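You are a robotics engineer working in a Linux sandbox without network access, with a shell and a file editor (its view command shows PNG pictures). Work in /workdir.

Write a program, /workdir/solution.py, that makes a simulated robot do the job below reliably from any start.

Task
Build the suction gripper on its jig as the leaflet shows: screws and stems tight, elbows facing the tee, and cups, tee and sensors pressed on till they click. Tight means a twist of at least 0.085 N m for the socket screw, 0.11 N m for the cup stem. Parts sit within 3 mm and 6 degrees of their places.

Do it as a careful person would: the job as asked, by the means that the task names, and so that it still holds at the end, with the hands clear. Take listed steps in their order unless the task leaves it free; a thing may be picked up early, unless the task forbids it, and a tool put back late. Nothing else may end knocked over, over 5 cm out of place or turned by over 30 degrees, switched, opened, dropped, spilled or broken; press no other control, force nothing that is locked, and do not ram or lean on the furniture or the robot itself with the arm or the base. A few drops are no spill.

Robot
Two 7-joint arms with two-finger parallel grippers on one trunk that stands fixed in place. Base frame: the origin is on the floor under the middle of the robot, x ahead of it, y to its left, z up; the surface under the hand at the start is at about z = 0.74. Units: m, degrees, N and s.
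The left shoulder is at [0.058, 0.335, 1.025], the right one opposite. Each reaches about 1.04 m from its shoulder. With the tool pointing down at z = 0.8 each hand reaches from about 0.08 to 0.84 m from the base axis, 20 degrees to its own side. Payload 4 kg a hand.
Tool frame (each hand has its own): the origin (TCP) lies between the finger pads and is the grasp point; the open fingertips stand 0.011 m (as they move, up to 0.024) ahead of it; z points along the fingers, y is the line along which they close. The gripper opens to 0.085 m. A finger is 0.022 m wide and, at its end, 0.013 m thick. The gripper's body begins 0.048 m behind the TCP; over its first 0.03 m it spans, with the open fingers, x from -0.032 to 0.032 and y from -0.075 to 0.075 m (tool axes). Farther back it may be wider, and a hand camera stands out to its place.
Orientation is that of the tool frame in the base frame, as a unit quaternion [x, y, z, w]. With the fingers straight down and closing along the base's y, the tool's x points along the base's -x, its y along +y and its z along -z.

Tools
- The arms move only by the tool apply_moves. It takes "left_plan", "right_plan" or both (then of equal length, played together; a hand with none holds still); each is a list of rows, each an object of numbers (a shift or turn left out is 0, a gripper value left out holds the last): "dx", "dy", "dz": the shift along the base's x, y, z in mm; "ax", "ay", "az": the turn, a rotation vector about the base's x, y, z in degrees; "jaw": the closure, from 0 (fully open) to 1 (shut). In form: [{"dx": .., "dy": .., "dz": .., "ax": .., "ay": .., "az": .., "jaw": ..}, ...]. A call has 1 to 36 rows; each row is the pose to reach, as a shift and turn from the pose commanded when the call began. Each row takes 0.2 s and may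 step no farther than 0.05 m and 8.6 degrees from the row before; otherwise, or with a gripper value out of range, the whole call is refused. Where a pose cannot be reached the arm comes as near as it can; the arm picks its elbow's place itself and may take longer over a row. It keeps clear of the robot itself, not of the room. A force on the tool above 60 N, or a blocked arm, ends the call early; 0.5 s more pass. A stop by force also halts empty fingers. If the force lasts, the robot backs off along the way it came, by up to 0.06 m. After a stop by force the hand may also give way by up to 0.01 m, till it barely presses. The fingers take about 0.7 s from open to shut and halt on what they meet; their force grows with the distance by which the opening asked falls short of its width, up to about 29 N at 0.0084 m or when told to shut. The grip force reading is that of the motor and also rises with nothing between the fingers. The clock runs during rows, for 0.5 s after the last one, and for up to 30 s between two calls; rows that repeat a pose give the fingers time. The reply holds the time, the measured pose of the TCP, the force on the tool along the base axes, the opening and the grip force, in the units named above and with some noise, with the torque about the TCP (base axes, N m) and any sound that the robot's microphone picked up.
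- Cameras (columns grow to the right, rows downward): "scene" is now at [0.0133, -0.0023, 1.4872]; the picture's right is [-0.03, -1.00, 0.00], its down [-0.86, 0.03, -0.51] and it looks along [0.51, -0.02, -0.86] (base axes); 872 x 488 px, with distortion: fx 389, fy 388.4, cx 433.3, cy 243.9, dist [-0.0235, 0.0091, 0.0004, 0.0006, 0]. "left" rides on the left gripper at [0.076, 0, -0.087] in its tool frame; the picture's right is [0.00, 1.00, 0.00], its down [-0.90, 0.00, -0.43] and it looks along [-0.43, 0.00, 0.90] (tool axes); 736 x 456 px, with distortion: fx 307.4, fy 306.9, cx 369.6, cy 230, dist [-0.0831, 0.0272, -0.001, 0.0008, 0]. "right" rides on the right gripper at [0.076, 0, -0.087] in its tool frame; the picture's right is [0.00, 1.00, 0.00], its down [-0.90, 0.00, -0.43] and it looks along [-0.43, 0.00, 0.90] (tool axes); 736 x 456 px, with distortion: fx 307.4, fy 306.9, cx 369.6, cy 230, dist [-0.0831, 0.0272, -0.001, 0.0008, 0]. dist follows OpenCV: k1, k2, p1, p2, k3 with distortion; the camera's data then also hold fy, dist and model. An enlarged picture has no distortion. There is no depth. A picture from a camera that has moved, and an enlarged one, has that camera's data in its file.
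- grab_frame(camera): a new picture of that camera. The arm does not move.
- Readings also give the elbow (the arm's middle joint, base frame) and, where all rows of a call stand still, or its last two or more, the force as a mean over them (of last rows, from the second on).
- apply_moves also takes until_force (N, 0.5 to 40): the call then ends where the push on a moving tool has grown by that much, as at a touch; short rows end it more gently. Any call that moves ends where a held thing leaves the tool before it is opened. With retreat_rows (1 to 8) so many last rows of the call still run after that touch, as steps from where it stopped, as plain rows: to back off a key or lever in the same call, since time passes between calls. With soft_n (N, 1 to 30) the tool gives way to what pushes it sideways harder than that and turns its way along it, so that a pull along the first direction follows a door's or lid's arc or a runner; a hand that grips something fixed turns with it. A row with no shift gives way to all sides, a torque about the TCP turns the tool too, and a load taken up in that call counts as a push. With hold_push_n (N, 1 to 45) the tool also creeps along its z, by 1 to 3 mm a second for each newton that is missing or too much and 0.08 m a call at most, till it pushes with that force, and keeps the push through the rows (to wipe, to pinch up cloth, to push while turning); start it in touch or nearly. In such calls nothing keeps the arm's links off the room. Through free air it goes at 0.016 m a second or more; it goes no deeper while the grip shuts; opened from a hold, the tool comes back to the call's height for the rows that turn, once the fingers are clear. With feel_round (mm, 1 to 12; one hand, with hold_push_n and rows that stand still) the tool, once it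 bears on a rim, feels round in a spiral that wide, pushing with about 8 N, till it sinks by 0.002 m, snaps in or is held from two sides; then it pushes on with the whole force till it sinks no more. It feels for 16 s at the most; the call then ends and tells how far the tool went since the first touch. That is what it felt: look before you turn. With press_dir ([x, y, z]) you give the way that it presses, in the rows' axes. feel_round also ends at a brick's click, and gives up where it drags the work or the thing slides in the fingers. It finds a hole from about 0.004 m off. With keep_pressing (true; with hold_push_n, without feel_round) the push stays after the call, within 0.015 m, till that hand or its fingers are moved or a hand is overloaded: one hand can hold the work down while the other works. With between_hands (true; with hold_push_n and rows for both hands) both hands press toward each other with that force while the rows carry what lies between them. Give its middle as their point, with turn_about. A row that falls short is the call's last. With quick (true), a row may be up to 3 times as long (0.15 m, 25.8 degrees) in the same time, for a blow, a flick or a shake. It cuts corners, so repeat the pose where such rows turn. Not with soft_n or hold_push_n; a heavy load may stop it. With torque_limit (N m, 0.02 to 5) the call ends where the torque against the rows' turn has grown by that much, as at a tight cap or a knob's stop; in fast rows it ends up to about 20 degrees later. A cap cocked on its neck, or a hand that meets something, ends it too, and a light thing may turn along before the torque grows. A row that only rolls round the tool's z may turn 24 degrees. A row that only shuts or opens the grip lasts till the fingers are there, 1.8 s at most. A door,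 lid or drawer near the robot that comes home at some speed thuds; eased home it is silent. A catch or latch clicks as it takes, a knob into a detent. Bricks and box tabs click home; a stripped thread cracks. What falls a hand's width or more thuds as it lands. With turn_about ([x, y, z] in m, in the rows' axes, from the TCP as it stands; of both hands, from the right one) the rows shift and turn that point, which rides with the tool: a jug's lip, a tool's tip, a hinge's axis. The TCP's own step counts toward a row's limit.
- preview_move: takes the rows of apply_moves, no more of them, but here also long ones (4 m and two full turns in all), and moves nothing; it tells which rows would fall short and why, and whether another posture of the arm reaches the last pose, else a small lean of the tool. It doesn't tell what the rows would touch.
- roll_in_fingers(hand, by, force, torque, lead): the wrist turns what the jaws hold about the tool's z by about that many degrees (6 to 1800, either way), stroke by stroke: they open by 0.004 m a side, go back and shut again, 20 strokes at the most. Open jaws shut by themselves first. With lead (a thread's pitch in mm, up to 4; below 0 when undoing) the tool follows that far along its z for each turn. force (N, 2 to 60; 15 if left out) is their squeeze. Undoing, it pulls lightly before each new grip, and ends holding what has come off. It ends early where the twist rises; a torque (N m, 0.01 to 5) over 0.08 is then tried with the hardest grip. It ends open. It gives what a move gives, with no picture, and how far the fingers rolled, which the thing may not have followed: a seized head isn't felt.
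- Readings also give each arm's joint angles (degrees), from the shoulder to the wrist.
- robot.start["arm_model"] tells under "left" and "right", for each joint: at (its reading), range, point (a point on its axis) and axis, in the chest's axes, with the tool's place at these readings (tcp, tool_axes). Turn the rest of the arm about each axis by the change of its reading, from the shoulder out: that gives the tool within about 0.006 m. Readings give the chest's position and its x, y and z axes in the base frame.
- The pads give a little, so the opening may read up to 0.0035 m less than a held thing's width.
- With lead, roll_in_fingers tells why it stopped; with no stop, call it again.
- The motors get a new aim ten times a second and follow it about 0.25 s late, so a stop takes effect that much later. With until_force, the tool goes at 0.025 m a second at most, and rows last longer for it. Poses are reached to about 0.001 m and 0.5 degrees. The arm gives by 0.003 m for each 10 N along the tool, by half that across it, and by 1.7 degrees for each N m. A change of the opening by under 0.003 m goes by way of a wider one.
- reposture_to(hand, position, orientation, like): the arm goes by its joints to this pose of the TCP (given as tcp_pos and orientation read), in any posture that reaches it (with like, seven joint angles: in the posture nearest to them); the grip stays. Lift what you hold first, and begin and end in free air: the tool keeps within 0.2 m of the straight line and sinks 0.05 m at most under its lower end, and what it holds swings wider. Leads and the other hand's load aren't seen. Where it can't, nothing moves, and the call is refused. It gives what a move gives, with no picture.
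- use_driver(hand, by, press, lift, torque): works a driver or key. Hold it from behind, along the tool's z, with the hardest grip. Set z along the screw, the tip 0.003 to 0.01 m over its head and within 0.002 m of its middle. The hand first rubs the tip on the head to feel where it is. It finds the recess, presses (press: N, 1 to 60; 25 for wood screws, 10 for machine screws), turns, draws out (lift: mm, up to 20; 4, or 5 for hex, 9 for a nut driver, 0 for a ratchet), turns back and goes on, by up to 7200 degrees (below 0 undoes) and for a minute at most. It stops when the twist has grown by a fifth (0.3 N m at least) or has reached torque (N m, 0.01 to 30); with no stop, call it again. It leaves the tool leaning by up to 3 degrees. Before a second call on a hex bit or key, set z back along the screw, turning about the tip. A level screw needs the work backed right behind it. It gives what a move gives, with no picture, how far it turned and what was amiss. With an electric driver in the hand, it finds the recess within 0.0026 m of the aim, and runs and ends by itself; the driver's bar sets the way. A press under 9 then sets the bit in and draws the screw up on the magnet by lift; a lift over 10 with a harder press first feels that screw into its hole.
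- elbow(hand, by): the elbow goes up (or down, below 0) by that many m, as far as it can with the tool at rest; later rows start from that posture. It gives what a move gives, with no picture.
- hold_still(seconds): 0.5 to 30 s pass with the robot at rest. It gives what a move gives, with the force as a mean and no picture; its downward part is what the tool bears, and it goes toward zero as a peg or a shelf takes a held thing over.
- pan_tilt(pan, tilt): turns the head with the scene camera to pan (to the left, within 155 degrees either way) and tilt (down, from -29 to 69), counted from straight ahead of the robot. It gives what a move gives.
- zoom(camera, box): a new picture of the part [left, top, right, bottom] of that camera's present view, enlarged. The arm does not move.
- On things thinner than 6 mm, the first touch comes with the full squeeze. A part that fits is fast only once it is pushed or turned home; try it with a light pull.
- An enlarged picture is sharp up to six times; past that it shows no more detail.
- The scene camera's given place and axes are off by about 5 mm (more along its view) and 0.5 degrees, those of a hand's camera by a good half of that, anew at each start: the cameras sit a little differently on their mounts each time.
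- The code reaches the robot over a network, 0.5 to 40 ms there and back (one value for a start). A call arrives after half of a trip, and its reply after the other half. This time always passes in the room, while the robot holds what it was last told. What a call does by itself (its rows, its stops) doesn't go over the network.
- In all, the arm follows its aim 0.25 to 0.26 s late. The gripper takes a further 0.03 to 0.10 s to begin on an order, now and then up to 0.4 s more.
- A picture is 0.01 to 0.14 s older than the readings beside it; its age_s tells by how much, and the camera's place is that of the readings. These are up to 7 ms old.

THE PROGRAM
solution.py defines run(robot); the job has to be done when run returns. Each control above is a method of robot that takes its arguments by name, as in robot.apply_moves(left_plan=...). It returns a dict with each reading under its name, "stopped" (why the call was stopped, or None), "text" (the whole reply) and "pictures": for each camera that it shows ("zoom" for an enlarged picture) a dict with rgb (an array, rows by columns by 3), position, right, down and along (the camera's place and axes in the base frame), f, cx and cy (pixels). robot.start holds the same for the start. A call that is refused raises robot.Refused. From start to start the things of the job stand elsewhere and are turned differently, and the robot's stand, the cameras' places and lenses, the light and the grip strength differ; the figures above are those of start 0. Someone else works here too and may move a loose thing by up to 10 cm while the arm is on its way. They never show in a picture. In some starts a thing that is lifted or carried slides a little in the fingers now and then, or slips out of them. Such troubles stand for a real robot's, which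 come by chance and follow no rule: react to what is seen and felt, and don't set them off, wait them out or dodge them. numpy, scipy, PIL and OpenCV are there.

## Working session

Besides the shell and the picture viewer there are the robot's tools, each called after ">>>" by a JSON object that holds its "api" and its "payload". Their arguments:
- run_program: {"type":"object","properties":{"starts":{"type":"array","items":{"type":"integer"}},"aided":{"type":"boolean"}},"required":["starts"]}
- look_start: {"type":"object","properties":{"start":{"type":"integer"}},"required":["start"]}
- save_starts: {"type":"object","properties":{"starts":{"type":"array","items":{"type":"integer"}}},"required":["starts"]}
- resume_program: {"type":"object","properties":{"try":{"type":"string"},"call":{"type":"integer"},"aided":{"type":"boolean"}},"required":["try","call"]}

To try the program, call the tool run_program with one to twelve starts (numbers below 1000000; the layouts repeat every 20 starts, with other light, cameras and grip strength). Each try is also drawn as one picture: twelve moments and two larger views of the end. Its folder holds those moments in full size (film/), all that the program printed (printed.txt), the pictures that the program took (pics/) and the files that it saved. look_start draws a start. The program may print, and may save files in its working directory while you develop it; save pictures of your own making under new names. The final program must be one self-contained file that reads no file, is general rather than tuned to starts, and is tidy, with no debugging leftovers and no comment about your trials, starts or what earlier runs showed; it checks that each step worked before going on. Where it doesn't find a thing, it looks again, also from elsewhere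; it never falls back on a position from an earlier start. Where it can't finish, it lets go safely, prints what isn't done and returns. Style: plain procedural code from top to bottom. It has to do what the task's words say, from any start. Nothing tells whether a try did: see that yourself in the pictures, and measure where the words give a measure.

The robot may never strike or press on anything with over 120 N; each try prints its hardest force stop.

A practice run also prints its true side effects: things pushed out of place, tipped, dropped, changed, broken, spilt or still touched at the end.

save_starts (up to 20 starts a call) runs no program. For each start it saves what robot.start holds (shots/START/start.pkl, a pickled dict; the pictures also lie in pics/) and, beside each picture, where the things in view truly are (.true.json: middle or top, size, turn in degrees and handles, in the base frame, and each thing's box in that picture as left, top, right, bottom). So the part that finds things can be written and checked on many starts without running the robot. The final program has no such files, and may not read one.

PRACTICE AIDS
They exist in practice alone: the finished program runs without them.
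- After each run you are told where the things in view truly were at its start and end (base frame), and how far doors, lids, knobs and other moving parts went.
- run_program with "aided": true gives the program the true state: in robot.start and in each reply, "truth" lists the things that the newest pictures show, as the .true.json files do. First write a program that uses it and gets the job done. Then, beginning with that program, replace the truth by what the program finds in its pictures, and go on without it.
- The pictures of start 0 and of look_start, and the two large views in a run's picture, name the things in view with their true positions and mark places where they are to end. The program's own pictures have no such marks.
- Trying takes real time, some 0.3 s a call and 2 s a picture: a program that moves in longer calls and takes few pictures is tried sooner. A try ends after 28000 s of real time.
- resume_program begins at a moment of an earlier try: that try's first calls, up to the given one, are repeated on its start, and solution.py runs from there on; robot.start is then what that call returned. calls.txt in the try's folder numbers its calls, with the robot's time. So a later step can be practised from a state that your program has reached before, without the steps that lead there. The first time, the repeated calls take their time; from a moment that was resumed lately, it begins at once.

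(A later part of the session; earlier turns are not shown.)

>>> {"api": "run_program", "payload": {"starts": [28,29,30,31,32,33,34,35,36,37,38,39], "aided": true}}

```text
start 28: the program ran to its end; ended at 1646 s after 734 calls; force stops 0; side effects: none; picture: runs/025_start28/film.png
truly, at the start (base frame, m): head block middle [0.576, -0.18, 0.76], turned -3.0 degrees; cross bar middle [0.469, -0.066, 0.76], turned -95.0 degrees; dowel pin middle [0.338, 0.107, 0.757], turned -64.0 degrees; banjo elbow middle [0.555, 0.049, 0.746], turned -22.0 degrees; brass spacer middle [0.438, -0.331, 0.745], turned 123.0 degrees; dowel pin middle [0.388, 0.131, 0.757], turned -64.0 degrees; banjo elbow middle [0.239, -0.18, 0.746], turned -138.0 degrees; brass spacer middle [0.328, -0.275, 0.745], turned 112.0 degrees; socket screw middle [0.291, 0.204, 0.755], turned -64.0 degrees; socket screw middle [0.315, 0.156, 0.755], turned -64.0 degrees; cup stem middle [0.34, 0.228, 0.772], turned -64.0 degrees; cup stem middle [0.364, 0.18, 0.772], turned -64.0 degrees; suction cup middle [0.413, -0.29, 0.749], turned 114.0 degrees; suction cup middle [0.353, -0.216, 0.749], turned 134.0 degrees; plate sensor middle [0.39, 0.252, 0.773], turned -64.0 degrees; plate sensor middle [0.413, 0.204, 0.773], turned -64.0 degrees
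truly, at the end (base frame, m): head block middle [0.36, -0.05, 0.802], turned 89.0 degrees; cross bar middle [0.36, -0.05, 0.826], turned -89.0 degrees; banjo elbow middle [0.361, -0.098, 0.849], turned 92.0 degrees; brass spacer middle [0.359, 0.005, 0.86], turned -130.0 degrees; dowel pin middle [0.346, -0.05, 0.822], turned -62.0 degrees; banjo elbow middle [0.359, -0.002, 0.849], turned -90.0 degrees; cup stem middle [0.359, 0.005, 0.848], turned -128.0 degrees; cup stem middle [0.361, -0.105, 0.848], turned -68.0 degrees; suction cup middle [0.361, -0.105, 0.874], turned -114.0 degrees; suction cup middle [0.359, 0.005, 0.874], turned -159.0 degrees; plate sensor middle [0.359, 0.037, 0.85], turned 83.0 degrees; plate sensor middle [0.361, -0.137, 0.85], turned -30.0 degrees; tube tee middle [0.36, -0.05, 0.842], turned 91.0 degrees; t-handle hex key middle [0.442, 0.282, 0.803], turned -64.0 degrees; blue plug middle [0.358, -0.521, 0.746], turned -90.0 degrees; red plug middle [0.426, -0.521, 0.746], turned -90.0 degrees
The gripper is built.

start 29: the program ran to its end; ended at 1903 s after 770 calls; force stops 0; side effects: none; picture: runs/025_start29/film.png
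truly, at the start (base frame, m): head block middle [0.66, -0.372, 0.76], turned -130.0 degrees; cross bar middle [0.628, -0.037, 0.76], turned -86.0 degrees; dowel pin middle [0.361, 0.124, 0.757], turned -92.0 degrees; banjo elbow middle [0.65, 0.112, 0.746], turned 48.0 degrees; brass spacer middle [0.675, -0.297, 0.745], turned 33.0 degrees; dowel pin middle [0.416, 0.122, 0.757], turned -92.0 degrees; banjo elbow middle [0.574, -0.203, 0.746], turned 40.0 degrees; brass spacer middle [0.462, -0.193, 0.745], turned 98.0 degrees; socket screw middle [0.365, 0.232, 0.755], turned -92.0 degrees; socket screw middle [0.363, 0.178, 0.755], turned -92.0 degrees; cup stem middle [0.42, 0.23, 0.772], turned -92.0 degrees; cup stem middle [0.418, 0.176, 0.772], turned -92.0 degrees; suction cup middle [0.345, -0.23, 0.749], turned 128.0 degrees; suction cup middle [0.401, -0.265, 0.749], turned -110.0 degrees; plate sensor middle [0.475, 0.229, 0.773], turned -92.0 degrees; plate sensor middle [0.473, 0.175, 0.773], turned -92.0 degrees
truly, at the end (base frame, m): head block middle [0.46, -0.05, 0.802], turned -91.0 degrees; cross bar middle [0.46, -0.05, 0.826], turned -91.0 degrees; banjo elbow middle [0.46, -0.002, 0.849], turned -91.0 degrees; brass spacer middle [0.46, 0.004, 0.86], turned 123.0 degrees; dowel pin middle [0.446, -0.05, 0.822], turned -127.0 degrees; banjo elbow middle [0.574, -0.203, 0.746], turned 40.0 degrees; brass spacer middle [0.462, -0.193, 0.745], turned 98.0 degrees; socket screw middle [0.46, -0.032, 0.826], turned 61.0 degrees; socket screw middle [0.46, -0.068, 0.826], turned 84.0 degrees; cup stem middle [0.46, 0.005, 0.848], turned -101.0 degrees; cup stem middle [0.476, -0.036, 0.764], turned -128.0 degrees; suction cup middle [0.345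, -0.23, 0.749], turned 128.0 degrees; suction cup middle [0.46, 0.005, 0.874], turned -51.0 degrees; plate sensor middle [0.461, 0.036, 0.85], turned 112.0 degrees; plate sensor middle [0.459, -0.137, 0.85], turned 14.0 degrees; tube tee middle [0.46, -0.05, 0.842], turned 89.0 degrees
Not done: stem 1 is not built in; elbow 1 is not built in; spacer 1 is not built in; cup 1 is not built in

start 30: the program ran to its end; ended at 1701 s after 612 calls; force stops 0; side effects: none; picture: runs/025_start30/film.png
truly, at the start (base frame, m): head block middle [0.446, -0.097, 0.76], turned 161.0 degrees; cross bar middle [0.523, 0.05, 0.76], turned -93.0 degrees; dowel pin middle [0.353, 0.21, 0.757], turned -72.0 degrees; banjo elbow middle [0.392, -0.293, 0.746], turned 108.0 degrees; brass spacer middle [0.332, -0.143, 0.745], turned 9.0 degrees; dowel pin middle [0.406, 0.226, 0.757], turned -72.0 degrees; banjo elbow middle [0.533, -0.098, 0.746], turned -109.0 degrees; brass spacer middle [0.281, -0.127, 0.745], turned 2.0 degrees; socket screw middle [0.32, 0.313, 0.755], turned -72.0 degrees; socket screw middle [0.337, 0.261, 0.755], turned -72.0 degrees; cup stem middle [0.373, 0.329, 0.772], turned -72.0 degrees; cup stem middle [0.389, 0.278, 0.772], turned -72.0 degrees; suction cup middle [0.452, -0.006, 0.749], turned 56.0 degrees; suction cup middle [0.385, -0.171, 0.749], turned 116.0 degrees; plate sensor middle [0.425, 0.346, 0.773], turned -72.0 degrees; plate sensor middle [0.442, 0.294, 0.773], turned -72.0 degrees
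truly, at the end (base frame, m): head block middle [0.36, 0.05, 0.802], turned 89.0 degrees; cross bar middle [0.445, 0.04, 0.812], turned -173.0 degrees; dowel pin middle [0.374, 0.05, 0.822], turned -65.0 degrees; banjo elbow middle [0.392, -0.293, 0.746], turned 108.0 degrees; brass spacer middle [0.332, -0.143, 0.745], turned 9.0 degrees; dowel pin middle [0.346, 0.05, 0.822], turned -175.0 degrees; banjo elbow middle [0.533, -0.098, 0.746], turned -109.0 degrees; brass spacer middle [0.281, -0.127, 0.745], turned 2.0 degrees; socket screw middle [0.32, 0.313, 0.755], turned -72.0 degrees; socket screw middle [0.337, 0.261, 0.755], turned -72.0 degrees; cup stem middle [0.373, 0.329, 0.772], turned -72.0 degrees; cup stem middle [0.389, 0.278, 0.772], turned -72.0 degrees; suction cup middle [0.494, 0.082, 0.751], turned 46.0 degrees; suction cup middle [0.385, -0.171, 0.749], turned 116.0 degrees; plate sensor middle [0.425, 0.346, 0.773], turned -72.0 degrees; plate sensor middle [0.442, 0.294, 0.773], turned -72.0 degrees
Not done: bar is not built in; screw 1 is not built in; screw 2 is not built in; stem 1 is not built in; stem 2 is not built in; elbow 1 is not built in; elbow 2 is not built in; spacer 1 is not built in; spacer 2 is not built in; cup 1 is not built in; cup 2 is not built in; tee is not built in; sensor 1 is not built in; sensor 2 is not built in

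start 31: the program ran to its end; ended at 1879 s after 844 calls; force stops 0; side effects: none; picture: runs/025_start31/film.png
truly, at the start (base frame, m): head block middle [0.345, -0.264, 0.76], turned 135.0 degrees; cross bar middle [0.578, 0.007, 0.76], turned -84.0 degrees; dowel pin middle [0.331, 0.158, 0.757], turned -87.0 degrees; banjo elbow middle [0.497, -0.082, 0.746], turned -76.0 degrees; brass spacer middle [0.53, -0.129, 0.745], turned 176.0 degrees; dowel pin middle [0.386, 0.161, 0.757], turned -87.0 degrees; banjo elbow middle [0.292, -0.071, 0.746], turned -22.0 degrees; brass spacer middle [0.505, -0.188, 0.745], turned -39.0 degrees; socket screw middle [0.326, 0.266, 0.755], turned -87.0 degrees; socket screw middle [0.328, 0.212, 0.755], turned -87.0 degrees; cup stem middle [0.381, 0.269, 0.772], turned -87.0 degrees; cup stem middle [0.383, 0.215, 0.772], turned -87.0 degrees; suction cup middle [0.302, -0.179, 0.749], turned -161.0 degrees; suction cup middle [0.542, -0.309, 0.749], turned -76.0 degrees; plate sensor middle [0.436, 0.271, 0.773], turned -87.0 degrees; plate sensor middle [0.438, 0.217, 0.773], turned -87.0 degrees
truly, at the end (base frame, m): head block middle [0.41, 0.0, 0.802], turned 89.0 degrees; cross bar middle [0.409, 0.0, 0.826], turned -90.0 degrees; dowel pin middle [0.424, 0.0, 0.822], turned -35.0 degrees; banjo elbow middle [0.41, 0.048, 0.849], turned -90.0 degrees; brass spacer middle [0.41, 0.055, 0.86], turned -125.0 degrees; dowel pin middle [0.396, 0.0, 0.822], turned 7.0 degrees; banjo elbow middle [0.41, -0.048, 0.849], turned 90.0 degrees; brass spacer middle [0.409, -0.055, 0.86], turned 20.0 degrees; socket screw middle [0.41, 0.018, 0.826], turned 82.0 degrees; socket screw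 middle [0.41, -0.018, 0.826], turned 67.0 degrees; cup stem middle [0.41, 0.055, 0.848], turned -23.0 degrees; cup stem middle [0.409, -0.055, 0.848], turned 93.0 degrees; suction cup middle [0.409, -0.055, 0.874], turned -144.0 degrees; suction cup middle [0.41, 0.055, 0.874], turned 39.0 degrees; plate sensor middle [0.41, 0.087, 0.849], turned 41.0 degrees; plate sensor middle [0.409, -0.087, 0.85], turned -28.0 degrees
The gripper is built.

start 32: the program ran to its end; ended at 2454 s after 1004 calls; force stops 0; side effects: none; picture: runs/025_start32/film.png
truly, at the start (base frame, m): head block middle [0.329, -0.085, 0.76], turned 40.0 degrees; cross bar middle [0.49, 0.097, 0.76], turned -75.0 degrees; dowel pin middle [0.278, 0.332, 0.757], turned -114.0 degrees; banjo elbow middle [0.567, -0.16, 0.746], turned -4.0 degrees; brass spacer middle [0.602, -0.079, 0.745], turned 124.0 degrees; dowel pin middle [0.328, 0.31, 0.757], turned -114.0 degrees; banjo elbow middle [0.444, -0.093, 0.746], turned -152.0 degrees; brass spacer middle [0.399, -0.143, 0.745], turned 166.0 degrees; socket screw middle [0.322, 0.431, 0.755], turned -114.0 degrees; socket screw middle [0.3, 0.382, 0.755], turned -114.0 degrees; cup stem middle [0.372, 0.408, 0.772], turned -114.0 degrees; cup stem middle [0.35, 0.359, 0.772], turned -114.0 degrees; suction cup middle [0.503, -0.039, 0.749], turned -137.0 degrees; suction cup middle [0.254, -0.046, 0.749], turned 101.0 degrees; plate sensor middle [0.422, 0.386, 0.773], turned -114.0 degrees; plate sensor middle [0.4, 0.337, 0.773], turned -114.0 degrees
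truly, at the end (base frame, m): head block middle [0.36, 0.1, 0.802], turned -92.0 degrees; cross bar middle [0.36, 0.1, 0.826], turned -91.0 degrees; dowel pin middle [0.385, -0.047, 0.744], turned -172.0 degrees; banjo elbow middle [0.567, -0.16, 0.746], turned -4.0 degrees; brass spacer middle [0.602, -0.079, 0.745], turned 124.0 degrees; dowel pin middle [0.346, 0.1, 0.822], turned 147.0 degrees; banjo elbow middle [0.444, -0.093, 0.746], turned -152.0 degrees; brass spacer middle [0.4, -0.143, 0.745], turned 165.0 degrees; socket screw middle [0.36, 0.118, 0.826], turned -30.0 degrees; socket screw middle [0.3, 0.382, 0.755], turned -114.0 degrees; cup stem middle [0.362, 0.155, 0.848], turned 65.0 degrees; cup stem middle [0.359, 0.045, 0.848], turned 48.0 degrees; suction cup middle [0.503, -0.039, 0.749], turned -137.0 degrees; suction cup middle [0.254, -0.046, 0.749], turned 101.0 degrees; plate sensor middle [0.422, 0.386, 0.773], turned -114.0 degrees; plate sensor middle [0.4, 0.337, 0.773], turned -114.0 degrees
Not done: dowel 1 is not built in; screw 1 is not built in; elbow 1 is not built in; elbow 2 is not built in; spacer 1 is not built in; spacer 2 is not built in; cup 1 is not built in; cup 2 is not built in; tee is not built in; sensor 1 is not built in; sensor 2 is not built in

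start 33: the program ran to its end; ended at 2175 s after 852 calls; force stops 0; side effects: none; picture: runs/025_start33/film.png
truly, at the start (base frame, m): head block middle [0.402, -0.37, 0.76], turned -21.0 degrees; cross bar middle [0.513, -0.133, 0.76], turned -74.0 degrees; banjo elbow middle [0.464, -0.284, 0.746], turned 77.0 degrees; brass spacer middle [0.263, -0.188, 0.745], turned -30.0 degrees; dowel pin middle [0.386, 0.12, 0.757], turned -103.0 degrees; banjo elbow middle [0.551, -0.287, 0.746], turned -72.0 degrees; brass spacer middle [0.413, -0.25, 0.745], turned -160.0 degrees; cup stem middle [0.409, 0.226, 0.772], turned -103.0 degrees; cup stem middle [0.397, 0.173, 0.772], turned -103.0 degrees; suction cup middle [0.486, 0.015, 0.749], turned 60.0 degrees; suction cup middle [0.552, -0.388, 0.749], turned -74.0 degrees; plate sensor middle [0.463, 0.214, 0.773], turned -103.0 degrees; plate sensor middle [0.451, 0.161, 0.773], turned -103.0 degrees; tube tee middle [0.495, 0.11, 0.765], turned -103.0 degrees; t-handle hex key middle [0.522, 0.205, 0.803], turned -103.0 degrees; parts rack middle [0.424, 0.167, 0.765], turned -103.0 degrees
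truly, at the end (base frame, m): head block middle [0.36, -0.1, 0.802], turned 89.0 degrees; cross bar middle [0.36, -0.1, 0.826], turned -90.0 degrees; banjo elbow middle [0.464, -0.284, 0.746], turned 77.0 degrees; dowel pin middle [0.346, -0.1, 0.822], turned -135.0 degrees; banjo elbow middle [0.359, -0.148, 0.849], turned 89.0 degrees; brass spacer middle [0.413, -0.25, 0.745], turned -160.0 degrees; cup stem middle [0.427, 0.106, 0.762], turned 90.0 degrees; cup stem middle [0.359, -0.155, 0.848], turned -73.0 degrees; suction cup middle [0.359, -0.155, 0.874], turned 43.0 degrees; suction cup middle [0.552, -0.388, 0.749], turned -74.0 degrees; plate sensor middle [0.36, -0.013, 0.85], turned 7.0 degrees; plate sensor middle [0.359, -0.187, 0.849], turned 61.0 degrees; tube tee middle [0.36, -0.1, 0.842], turned 89.0 degrees; blue plug middle [0.358, -0.571, 0.746], turned -90.0 degrees; red plug middle [0.426, -0.571, 0.746], turned -90.0 degrees; yellow plug middle [0.29, -0.571, 0.746], turned -90.0 degrees
Not done: stem 2 is not built in; elbow 2 is not built in; spacer 2 is not built in; cup 2 is not built in

start 34: the program ran to its end; ended at 2702 s after 1097 calls; force stops 0; side effects: none; picture: runs/025_start34/film.png
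truly, at the start (base frame, m): head block middle [0.422, -0.152, 0.76], turned -16.0 degrees; cross bar middle [0.594, -0.053, 0.76], turned -95.0 degrees; dowel pin middle [0.426, 0.19, 0.757], turned -81.0 degrees; banjo elbow middle [0.612, -0.262, 0.746], turned -167.0 degrees; brass spacer middle [0.535, -0.13, 0.745], turned -117.0 degrees; dowel pin middle [0.48, 0.199, 0.757], turned -81.0 degrees; banjo elbow middle [0.369, -0.277, 0.746], turned 118.0 degrees; brass spacer middle [0.684, -0.14, 0.745], turned -173.0 degrees; socket screw middle [0.409, 0.297, 0.755], turned -81.0 degrees; socket screw middle [0.417, 0.243, 0.755], turned -81.0 degrees; cup stem middle [0.463, 0.306, 0.772], turned -81.0 degrees; cup stem middle [0.472, 0.252, 0.772], turned -81.0 degrees; suction cup middle [0.46, -0.212, 0.749], turned -158.0 degrees; suction cup middle [0.691, -0.323, 0.749], turned 144.0 degrees; plate sensor middle [0.517, 0.314, 0.773], turned -81.0 degrees; plate sensor middle [0.526, 0.261, 0.773], turned -81.0 degrees
truly, at the end (base frame, m): head block middle [0.46, 0.0, 0.802], turned -91.0 degrees; cross bar middle [0.459, 0.0, 0.826], turned -91.0 degrees; dowel pin middle [0.474, 0.0, 0.822], turned -73.0 degrees; banjo elbow middle [0.46, 0.049, 0.849], turned -91.0 degrees; brass spacer middle [0.459, -0.054, 0.86], turned -11.0 degrees; dowel pin middle [0.446, 0.0, 0.822], turned -122.0 degrees; banjo elbow middle [0.459, -0.048, 0.849], turned 90.0 degrees; socket screw middle [0.46, 0.018, 0.826], turned 75.0 degrees; socket screw middle [0.46, -0.018, 0.826], turned 63.0 degrees; cup stem middle [0.46, 0.055, 0.848], turned -97.0 degrees; cup stem middle [0.459, -0.055, 0.848], turned 99.0 degrees; suction cup middle [0.459,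 -0.055, 0.874], turned -100.0 degrees; suction cup middle [0.46, 0.055, 0.874], turned -175.0 degrees; plate sensor middle [0.504, 0.259, 0.76], turned -11.0 degrees; plate sensor middle [0.458, -0.086, 0.85], turned 94.0 degrees; tube tee middle [0.447, -0.008, 0.84], turned 163.0 degrees
STOPPED BY RuntimeError('dev time cap')

start 35: the program ran to its end; ended at 2644 s after 1148 calls; force stops 0; side effects: none; picture: runs/025_start35/film.png
truly, at the start (base frame, m): head block middle [0.435, -0.145, 0.76], turned -88.0 degrees; cross bar middle [0.515, -0.003, 0.76], turned -93.0 degrees; banjo elbow middle [0.354, -0.274, 0.746], turned -20.0 degrees; brass spacer middle [0.478, -0.31, 0.745], turned 36.0 degrees; dowel pin middle [0.376, 0.22, 0.757], turned -88.0 degrees; banjo elbow middle [0.564, -0.175, 0.746], turned 54.0 degrees; brass spacer middle [0.587, -0.012, 0.745], turned 95.0 degrees; cup stem middle [0.372, 0.328, 0.772], turned -88.0 degrees; cup stem middle [0.374, 0.274, 0.772], turned -88.0 degrees; suction cup middle [0.382, -0.132, 0.749], turned 169.0 degrees; suction cup middle [0.63, -0.15, 0.749], turned 79.0 degrees; plate sensor middle [0.426, 0.33, 0.773], turned -88.0 degrees; plate sensor middle [0.429, 0.276, 0.773], turned -88.0 degrees; tube tee middle [0.484, 0.238, 0.765], turned -88.0 degrees; t-handle hex key middle [0.486, 0.336, 0.803], turned -88.0 degrees; parts rack middle [0.401, 0.275, 0.765], turned -88.0 degrees
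truly, at the end (base frame, m): head block middle [0.41, 0.05, 0.802], turned -91.0 degrees; cross bar middle [0.41, 0.05, 0.826], turned -92.0 degrees; banjo elbow middle [0.412, 0.098, 0.849], turned -93.0 degrees; brass spacer middle [0.412, 0.105, 0.86], turned 96.0 degrees; dowel pin middle [0.396, 0.05, 0.822], turned -39.0 degrees; banjo elbow middle [0.408, 0.002, 0.849], turned 89.0 degrees; brass spacer middle [0.408, -0.005, 0.86], turned -128.0 degrees; socket screw middle [0.41, 0.068, 0.826], turned -174.0 degrees; socket screw middle [0.41, 0.032, 0.826], turned 80.0 degrees; cup stem middle [0.412, 0.105, 0.848], turned -105.0 degrees; cup stem middle [0.408, -0.005, 0.848], turned 125.0 degrees; suction cup middle [0.408, -0.005, 0.874], turned -149.0 degrees; suction cup middle [0.412, 0.105, 0.875], turned -49.0 degrees; plate sensor middle [0.413, 0.137, 0.85], turned 106.0 degrees; plate sensor middle [0.407, -0.037, 0.849], turned 38.0 degrees; tube tee middle [0.41, 0.05, 0.842], turned -92.0 degrees
The gripper is built.

start 36: the program ran to its end; ended at 1375 s after 596 calls; force stops 0; side effects: twin bar on the floor; picture: runs/025_start36/film.png
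truly, at the start (base frame, m): head block middle [0.675, -0.355, 0.76], turned 162.0 degrees; cross bar middle [0.647, -0.072, 0.76], turned -83.0 degrees; dowel pin middle [0.467, 0.174, 0.757], turned -116.0 degrees; banjo elbow middle [0.45, -0.181, 0.746], turned 0.0 degrees; brass spacer middle [0.381, -0.228, 0.745], turned -162.0 degrees; dowel pin middle [0.517, 0.15, 0.757], turned -116.0 degrees; banjo elbow middle [0.499, -0.266, 0.746], turned -132.0 degrees; brass spacer middle [0.437, -0.249, 0.745], turned -132.0 degrees; socket screw middle [0.515, 0.271, 0.755], turned -116.0 degrees; socket screw middle [0.491, 0.222, 0.755], turned -116.0 degrees; cup stem middle [0.564, 0.247, 0.772], turned -116.0 degrees; cup stem middle [0.54, 0.198, 0.772], turned -116.0 degrees; suction cup middle [0.679, -0.285, 0.749], turned -40.0 degrees; suction cup middle [0.574, -0.134, 0.749], turned -17.0 degrees; plate sensor middle [0.613, 0.223, 0.773], turned -116.0 degrees; plate sensor middle [0.59, 0.174, 0.773], turned -116.0 degrees
truly, at the end (base frame, m): head block middle [0.46, -0.05, 0.802], turned -88.0 degrees; cross bar middle [0.349, -0.152, 0.004], turned 39.0 degrees; dowel pin middle [0.474, -0.05, 0.822], turned 161.0 degrees; banjo elbow middle [0.45, -0.181, 0.746], turned 0.0 degrees; brass spacer middle [0.381, -0.228, 0.745], turned -162.0 degrees; dowel pin middle [0.446, -0.051, 0.822], turned -152.0 degrees; banjo elbow middle [0.499, -0.266, 0.746], turned -132.0 degrees; brass spacer middle [0.437, -0.249, 0.745], turned -132.0 degrees; socket screw middle [0.515, 0.271, 0.755], turned -116.0 degrees; socket screw middle [0.491, 0.222, 0.755], turned -116.0 degrees; cup stem middle [0.564, 0.247, 0.772], turned -116.0 degrees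; cup stem middle [0.54, 0.198, 0.772], turned -116.0 degrees; suction cup middle [0.679, -0.285, 0.749], turned -40.0 degrees; suction cup middle [0.596, -0.114, 0.749], turned -61.0 degrees; plate sensor middle [0.613, 0.223, 0.773], turned -116.0 degrees; plate sensor middle [0.59, 0.174, 0.773], turned -116.0 degrees
Not done: bar is not built in; screw 1 is not built in; screw 2 is not built in; stem 1 is not built in; stem 2 is not built in; elbow 1 is not built in; elbow 2 is not built in; spacer 1 is not built in; spacer 2 is not built in; cup 1 is not built in; cup 2 is not built in; tee is not built in; sensor 1 is not built in; sensor 2 is not built in

start 37: the program ran to its end; ended at 1901 s after 825 calls; force stops 0; side effects: none; picture: runs/025_start37/film.png
truly, at the start (base frame, m): head block middle [0.55, -0.161, 0.76], turned 38.0 degrees; cross bar middle [0.537, 0.064, 0.76], turned -73.0 degrees; dowel pin middle [0.268, 0.173, 0.757], turned -95.0 degrees; banjo elbow middle [0.452, -0.131, 0.746], turned 139.0 degrees; brass spacer middle [0.276, -0.132, 0.745], turned -124.0 degrees; dowel pin middle [0.323, 0.168, 0.757], turned -95.0 degrees; banjo elbow middle [0.319, -0.253, 0.746], turned -31.0 degrees; brass spacer middle [0.392, -0.127, 0.745], turned -60.0 degrees; socket screw middle [0.278, 0.281, 0.755], turned -95.0 degrees; socket screw middle [0.273, 0.227, 0.755], turned -95.0 degrees; cup stem middle [0.333, 0.276, 0.772], turned -95.0 degrees; cup stem middle [0.328, 0.222, 0.772], turned -95.0 degrees; suction cup middle [0.435, -0.244, 0.749], turned -163.0 degrees; suction cup middle [0.451, -0.077, 0.749], turned 66.0 degrees; plate sensor middle [0.388, 0.271, 0.773], turned -95.0 degrees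; plate sensor middle [0.383, 0.217, 0.773], turned -95.0 degrees
truly, at the end (base frame, m): head block middle [0.36, 0.0, 0.802], turned 90.0 degrees; cross bar middle [0.55, -0.197, 0.75], turned -105.0 degrees; dowel pin middle [0.537, -0.215, 0.744], turned 39.0 degrees; banjo elbow middle [0.439, -0.135, 0.746], turned 136.0 degrees; brass spacer middle [0.276, -0.132, 0.745], turned -124.0 degrees; dowel pin middle [0.346, 0.0, 0.822], turned -90.0 degrees; banjo elbow middle [0.319, -0.253, 0.746], turned -31.0 degrees; brass spacer middle [0.392, -0.127, 0.745], turned -60.0 degrees; socket screw middle [0.278, 0.281, 0.755], turned -95.0 degrees; socket screw middle [0.273, 0.227, 0.755], turned -95.0 degrees; cup stem middle [0.333, 0.276, 0.772], turned -95.0 degrees; cup stem middle [0.328, 0.222, 0.772], turned -95.0 degrees; suction cup middle [0.435, -0.244, 0.749], turned -163.0 degrees; suction cup middle [0.52, -0.17, 0.749], turned -61.0 degrees; plate sensor middle [0.388, 0.271, 0.773], turned -95.0 degrees; plate sensor middle [0.383, 0.217, 0.773], turned -95.0 degrees
Not done: dowel 1 is not built in; bar is not built in; screw 1 is not built in; screw 2 is not built in; stem 1 is not built in; stem 2 is not built in; elbow 1 is not built in; elbow 2 is not built in; spacer 1 is not built in; spacer 2 is not built in; cup 1 is not built in; cup 2 is not built in; tee is not built in; sensor 1 is not built in; sensor 2 is not built in

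start 38: the program ran to its end; ended at 1226 s after 591 calls; force stops 0; side effects: none; picture: runs/025_start38/film.png
truly, at the start (base frame, m): head block middle [0.289, -0.111, 0.76], turned -49.0 degrees; cross bar middle [0.522, 0.054, 0.76], turned -90.0 degrees; dowel pin middle [0.35, 0.273, 0.757], turned -67.0 degrees; banjo elbow middle [0.57, -0.155, 0.746], turned -133.0 degrees; brass spacer middle [0.257, 0.053, 0.745], turned 164.0 degrees; dowel pin middle [0.4, 0.295, 0.757], turned -67.0 degrees; banjo elbow middle [0.376, -0.046, 0.746], turned -157.0 degrees; brass spacer middle [0.244, -0.027, 0.745], turned -136.0 degrees; socket screw middle [0.307, 0.372, 0.755], turned -67.0 degrees; socket screw middle [0.328, 0.323, 0.755], turned -67.0 degrees; cup stem middle [0.358, 0.394, 0.772], turned -67.0 degrees; cup stem middle [0.379, 0.344, 0.772], turned -67.0 degrees; suction cup middle [0.4, -0.1, 0.749], turned -125.0 degrees; suction cup middle [0.477, -0.077, 0.749], turned -126.0 degrees; plate sensor middle [0.408, 0.416, 0.773], turned -67.0 degrees; plate sensor middle [0.43, 0.366, 0.773], turned -67.0 degrees
truly, at the end (base frame, m): head block middle [0.36, 0.1, 0.802], turned -89.0 degrees; cross bar middle [0.522, 0.054, 0.76], turned -90.0 degrees; dowel pin middle [0.35, 0.273, 0.757], turned -67.0 degrees; banjo elbow middle [0.57, -0.155, 0.746], turned -133.0 degrees; brass spacer middle [0.257, 0.053, 0.745], turned 164.0 degrees; dowel pin middle [0.316, -0.149, 0.744], turned 21.0 degrees; banjo elbow middle [0.376, -0.046, 0.746], turned -157.0 degrees; brass spacer middle [0.244, -0.027, 0.745], turned -136.0 degrees; socket screw middle [0.307, 0.372, 0.755], turned -67.0 degrees;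 socket screw middle [0.328, 0.323, 0.755], turned -67.0 degrees; cup stem middle [0.358, 0.394, 0.772], turned -67.0 degrees; cup stem middle [0.379, 0.344, 0.772], turned -67.0 degrees; suction cup middle [0.4, -0.1, 0.749], turned -125.0 degrees; suction cup middle [0.477, -0.077, 0.749], turned -126.0 degrees; plate sensor middle [0.408, 0.416, 0.773], turned -67.0 degrees; plate sensor middle [0.43, 0.366, 0.773], turned -67.0 degrees
Not done: dowel 1 is not built in; dowel 2 is not built in; bar is not built in; screw 1 is not built in; screw 2 is not built in; stem 1 is not built in; stem 2 is not built in; elbow 1 is not built in; elbow 2 is not built in; spacer 1 is not built in; spacer 2 is not built in; cup 1 is not built in; cup 2 is not built in; tee is not built in; sensor 1 is not built in; sensor 2 is not built in

start 39: the program ran to its end; ended at 1744 s after 839 calls; force stops 0; side effects: none; picture: runs/025_start39/film.png
truly, at the start (base frame, m): head block middle [0.327, -0.17, 0.76], turned -101.0 degrees; cross bar middle [0.53, -0.014, 0.76], turned -95.0 degrees; dowel pin middle [0.338, 0.149, 0.757], turned -80.0 degrees; banjo elbow middle [0.462, 0.066, 0.746], turned -98.0 degrees; brass spacer middle [0.436, -0.145, 0.745], turned -150.0 degrees; dowel pin middle [0.392, 0.159, 0.757], turned -80.0 degrees; banjo elbow middle [0.513, -0.232, 0.746], turned -41.0 degrees; brass spacer middle [0.39, -0.272, 0.745], turned -114.0 degrees; socket screw middle [0.319, 0.256, 0.755], turned -80.0 degrees; socket screw middle [0.329, 0.203, 0.755], turned -80.0 degrees; cup stem middle [0.374, 0.265, 0.772], turned -80.0 degrees; cup stem middle [0.383, 0.212, 0.772], turned -80.0 degrees; suction cup middle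 [0.493, -0.16, 0.749], turned 77.0 degrees; suction cup middle [0.233, -0.133, 0.749], turned -162.0 degrees; plate sensor middle [0.428, 0.275, 0.773], turned -80.0 degrees; plate sensor middle [0.437, 0.221, 0.773], turned -80.0 degrees
truly, at the end (base frame, m): head block middle [0.36, 0.0, 0.802], turned -90.0 degrees; cross bar middle [0.36, 0.0, 0.826], turned -88.0 degrees; banjo elbow middle [0.358, 0.048, 0.849], turned -89.0 degrees; brass spacer middle [0.362, -0.055, 0.86], turned 84.0 degrees; dowel pin middle [0.346, 0.0, 0.822], turned -91.0 degrees; banjo elbow middle [0.361, -0.048, 0.849], turned 92.0 degrees; brass spacer middle [0.358, 0.055, 0.86], turned -35.0 degrees; socket screw middle [0.36, -0.018, 0.826], turned 80.0 degrees; cup stem middle [0.358, 0.055, 0.848], turned -95.0 degrees; cup stem middle [0.362, -0.055, 0.848], turned -81.0 degrees; suction cup middle [0.358, 0.055, 0.874], turned -114.0 degrees; suction cup middle [0.362, -0.055, 0.874], turned -55.0 degrees; plate sensor middle [0.356, 0.086, 0.85], turned -127.0 degrees; plate sensor middle [0.363, -0.087, 0.85], turned -28.0 degrees; tube tee middle [0.36, 0.0, 0.842], turned 92.0 degrees; blue plug middle [0.358, -0.471, 0.746], turned -90.0 degrees
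The gripper is built.
```

```bash
cd /workdir; python3 dev/ev.py 025 | sed -E 's/\| Not done.*//; s/ask [a-z]+=\S+ ?//g' | cut -c1-1100; cat dev/sl.sh
```

```text
025_start28 1645s bl:66 do1:33 do2:22 ba:23 sc1:121[LEFT,202°] sc2:130[LEFT,206°] st1:90[-8°] st2:205[F!,LEFT,insF,search,ho,-8°] el1:229[F!,insF,unseen,search,sd,search] el2:44 sp1:98[F!,insF,unseen,search] sp2:27 cu1:156[F!,insF,unseen2,search,sd,search] cu2:145[F!,insF,search,sd,search] te:47 se1:31 se2:148[F!,insF,search,ho] | The gripper is built.
025_start29 1902s bl:80[feel,3tries] do1:37 do2:22 ba:23 sc1:149[202°] sc2:142[208°] st1:524[F!,insF,search,exF14,FAILED] st2:96[-5°] el2:167[F!,insF,search,sd,search] sp2:47 cu2:27 te:52[2tries] se1:259[F!,insF,search,sd,search,ho,clickF,2tries] se2:250[F!,insF,search,sd,search,ho] 
025_start30 1700s bl:554[F!2,insF,unseen2,search,sd,search,pickF,sd,search,lookF,pickF,search,sd,search,pickF9,sd,search,sd,search] do1:85[F!,insF,unseen2,search] do2:58[F!,insF,search,exF] ba:981[F!,insF,search,F!,insF,unseen2,search,pickF,search2,exF16,FAILED] 
025_start31 1879s bl:63 do1:37 do2:21 ba:24 sc1:122[2tries,LEFT,206°] sc2:192[204°] st1:235[F!,insF,unseen2,search,ho,-6°] st2:341[F!,insF,search,exF5,ho,-6°] el1:27 el2:27 sp1:28 sp2:24 cu1:25 cu2:511[F!,insF,search,exF13,sd,search,3tries] te:47 se1:32 se2:94[F!,insF,unseen2,search] | The gripper is built.
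025_start32 2454s bl:293[F!,insF,unseen2,search,exF,sd,search,F!,insF,search] do1:528[sd,search,sd,search,sd,search,sd,search,sd,search,sd,search,sd,search,sd,search,ho,F!,insF,search,FAILED] do2:231[F!,insF,search,gripNone,PUSH,search,gripNone,PUSH,search,sd,search,ho] ba:472[F!,insF,unseen2,search,sd,search,sd,search,sd,search,F!,insF,search,LEFT,F!,insF,search] sc1:181[gripNone,PUSH,search,gripNone,PUSH,search,gripNone,PUSH,search,gripNone,FAILED] sc2:171[F!,insF,search,213°] st1:227[F!,insF,unseen2,search,ho,-5°] st2:315[LEFT,F!,insF,search,ho,insF,sd,search,ho,-7°] 
025_start33 2175s bl:67 do1:34 do2:23 ba:23 sc1:131[209°] sc2:144[207°] st1:258[F!,insF,search,sd,search,ho,-1°] st2:532[F!,insF,search,exF14,FAILED] el1:34 sp1:142[thud,F!,insF,search,sd,search] cu1:36 te:102[F!,insF,search] se1:250[F!,insF,unseen2,search,exF3] se2:357[F!,insF,search,LEFT,feel,clickF2,4tries,insF,sd,search,exF2,ho] 
025_start34 2701s bl:63 do1:37 do2:22 ba:23 sc1:126[LEFT,206°] sc2:139[LEFT,210°] st1:223[F!,insF,search,ho,2tries,-9°] st2:170[F!,insF,search,-9°] el1:93[F!,insF,search] el2:29 sp1:211[thud,F!,insF,search,exF,sd,search,sd,search] sp2:115[F!,insF,search,sd,search] cu1:96[F!,insF,unseen2,search] cu2:123[F!,insF,search,sd,search] te:554[F!,insF,unseen2,search,exF10,FAILED] se1:430[thud,F!,insF,search,exF2,sd,BLOCK6,thud,search,sd,search,ho] se2:220[F!,insF,search,exF4] | STOPPED BY RuntimeError('dev time cap')
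025_start35 2643s bl:66 do1:37 do2:23 ba:24 sc1:140[206°] sc2:122[71°] st1:349[F!,insF,search,sd,search,ho,insF,sd,search,ho,-8°] st2:158[F!,insF,search,0°] el1:99[thud,F!,insF,search] el2:31 sp1:257[thud,F!,insF,search,exF2,sd,search,sd,search] sp2:115[F!,insF,search,sd,search] cu1:23 cu2:201[F!,insF,search,sd,search,sd,search] te:434[F!,insF,search,sd,search,exF,ho,insF,sd,search,exF,sd,search,ho] se1:296[thud,F!,insF,unseen2,search,sd,search,sd,search,ho] se2:240[F!,insF,unseen2,search,sd,search,ho] | The gripper is built.
025_start36 1374s bl:148[F!,insF,search,F!,insF,search] do1:195[F!,insF,search,sd,search,lookF,pickF,search,sd,search,ho] do2:175[F!,insF,search,pickF,search,ho] ba:820[F!,insF,search2,thud,exF4,search,exF4,FAILED] 
025_start37 1900s bl:306[F!,insF,search,F!,insF,search2,LEFT,exF,sd,search] do1:541[F!,insF,search,exF2,sd,search,ho,insF,sd,search,exF,sd,search,exF,sd,search,exF,sd,search,exF,ho,FAILED,sd] do2:62[F!,insF,unseen2,search] ba:968[F!,insF,search,sd,search,LEFT,F!,insF,search,pickF,search,pickF,search,pickF,search,sd,search,sd,search,sd,search,sd,search,pickF3,sd,search,pickF,sd,search,sd,search,sd,search,FAILED] 
025_start38 1226s bl:157[F!,insF,search,F!,insF,search,2tries] do1:524[F!,insF,search,exF21,FAILED] do2:523[F!,insF,search,sd,search,ho,insF,sd,search,sd,search,sd,search,sd,search,sd,search,sd,search,sd,search,FAILED] 
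025_start39 1744s bl:62 do1:33 do2:23 ba:23 sc1:136[208°] sc2:113[LEFT,203°] st1:96[2tries,-5°] st2:86[-7°] el1:94[thud,F!,insF,unseen,search] el2:59[lookF,pickF,search] sp1:137[thud,F!,insF,search,sd,search] sp2:174[F!,insF,unseen,search,sd,search,sd,search] cu1:113[F!,insF,search,sd,search] cu2:144[thud,F!,insF,unseen2,search,sd,search] te:130[F!,insF,search] se1:32 se2:260[F!,insF,search,ho,insF,sd,search,ho] | The gripper is built.
#!/bin/sh
# compact log: dev/sl.sh RUN [from_t] [to_t]
python3 - "$@" <<'PY'
import sys,re,glob
f=sorted(glob.glob('/workdir/runs/'+sys.argv[1]) or glob.glob('/workdir/runs/'+sys.argv[1]+'*'))[0]+'/out.txt'
a=float(sys.argv[2]) if len(sys.argv)>2 else 0; b=float(sys.argv[3]) if len(sys.argv)>3 else 1e9
drop=re.compile(sys.argv[4] if len(sys.argv)>4 else '^$'); tw=[]; t=0
for l in open(f):
    try: t=float(l[:6])
    except ValueError: pass
    if not a<=t<=b or drop.search(l): continue
    if ' twist ' in l[:20]:
        w=l.split(); tw.append('%d'%round(float(w[2])*100)); continue
    if tw: print('        tw',' '.join(tw)); tw=[]
    l=re.sub(r'stopped in row \d+ \(\w+ hand\): ','',l.rstrip()); l=re.sub(r'; the commanded.*| by the amount asked.*','',l)
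    l=re.sub(r'\[(build in|set down|hand over) (\w+) \(.*?\) ',r'[\1 \2 ',l) if '< pick' in l else l
    print(re.sub(' +',' ',l.replace(' l180.0','').replace(' l0.0',''))[:200])
PY/workdir/dev/ev.py:22: SyntaxWarning: invalid escape sequence '\['
  for k,v in (('left the tool','LEFT'),('< look.*False','lookF'),('> search','search'),('> push_out','PUSH'),('FORCED','F!'),('FAILED','FAILED'),('< examine = \[0\.','exF'),('> hand_over','ho'),('< hand_over = False','hoF'),('> set_down','sd'),('tighten = False','TIGHTF'),('choose_grip.*= None','gripNone'),('feel_round','feel'),('start_thread.*False','threadF'),('till_click.*False','clickF'),('seen_on_assembly.*= None','unseen'),('sight_assembly.*= False','noasm'),('thud','thud'),('crack','CRACK'),('blocked|60 N','BLOCK'),('< pick.*False','pickF')):
```

```bash
cd /workdir; ls; wc -l src/*.py
```

```text
__pycache__
dev
mont.py
pics
runs
shots
solution.py
src
start0
stats.py
v
v.png
  223 src/a_geometry.py
  179 src/b_parts.py
  178 src/c_vision.py
  277 src/d_arms.py
  316 src/e_survey.py
  167 src/f_grips.py
  261 src/g_handling.py
  296 src/h_building.py
   63 src/z_run.py
 1960 total
```

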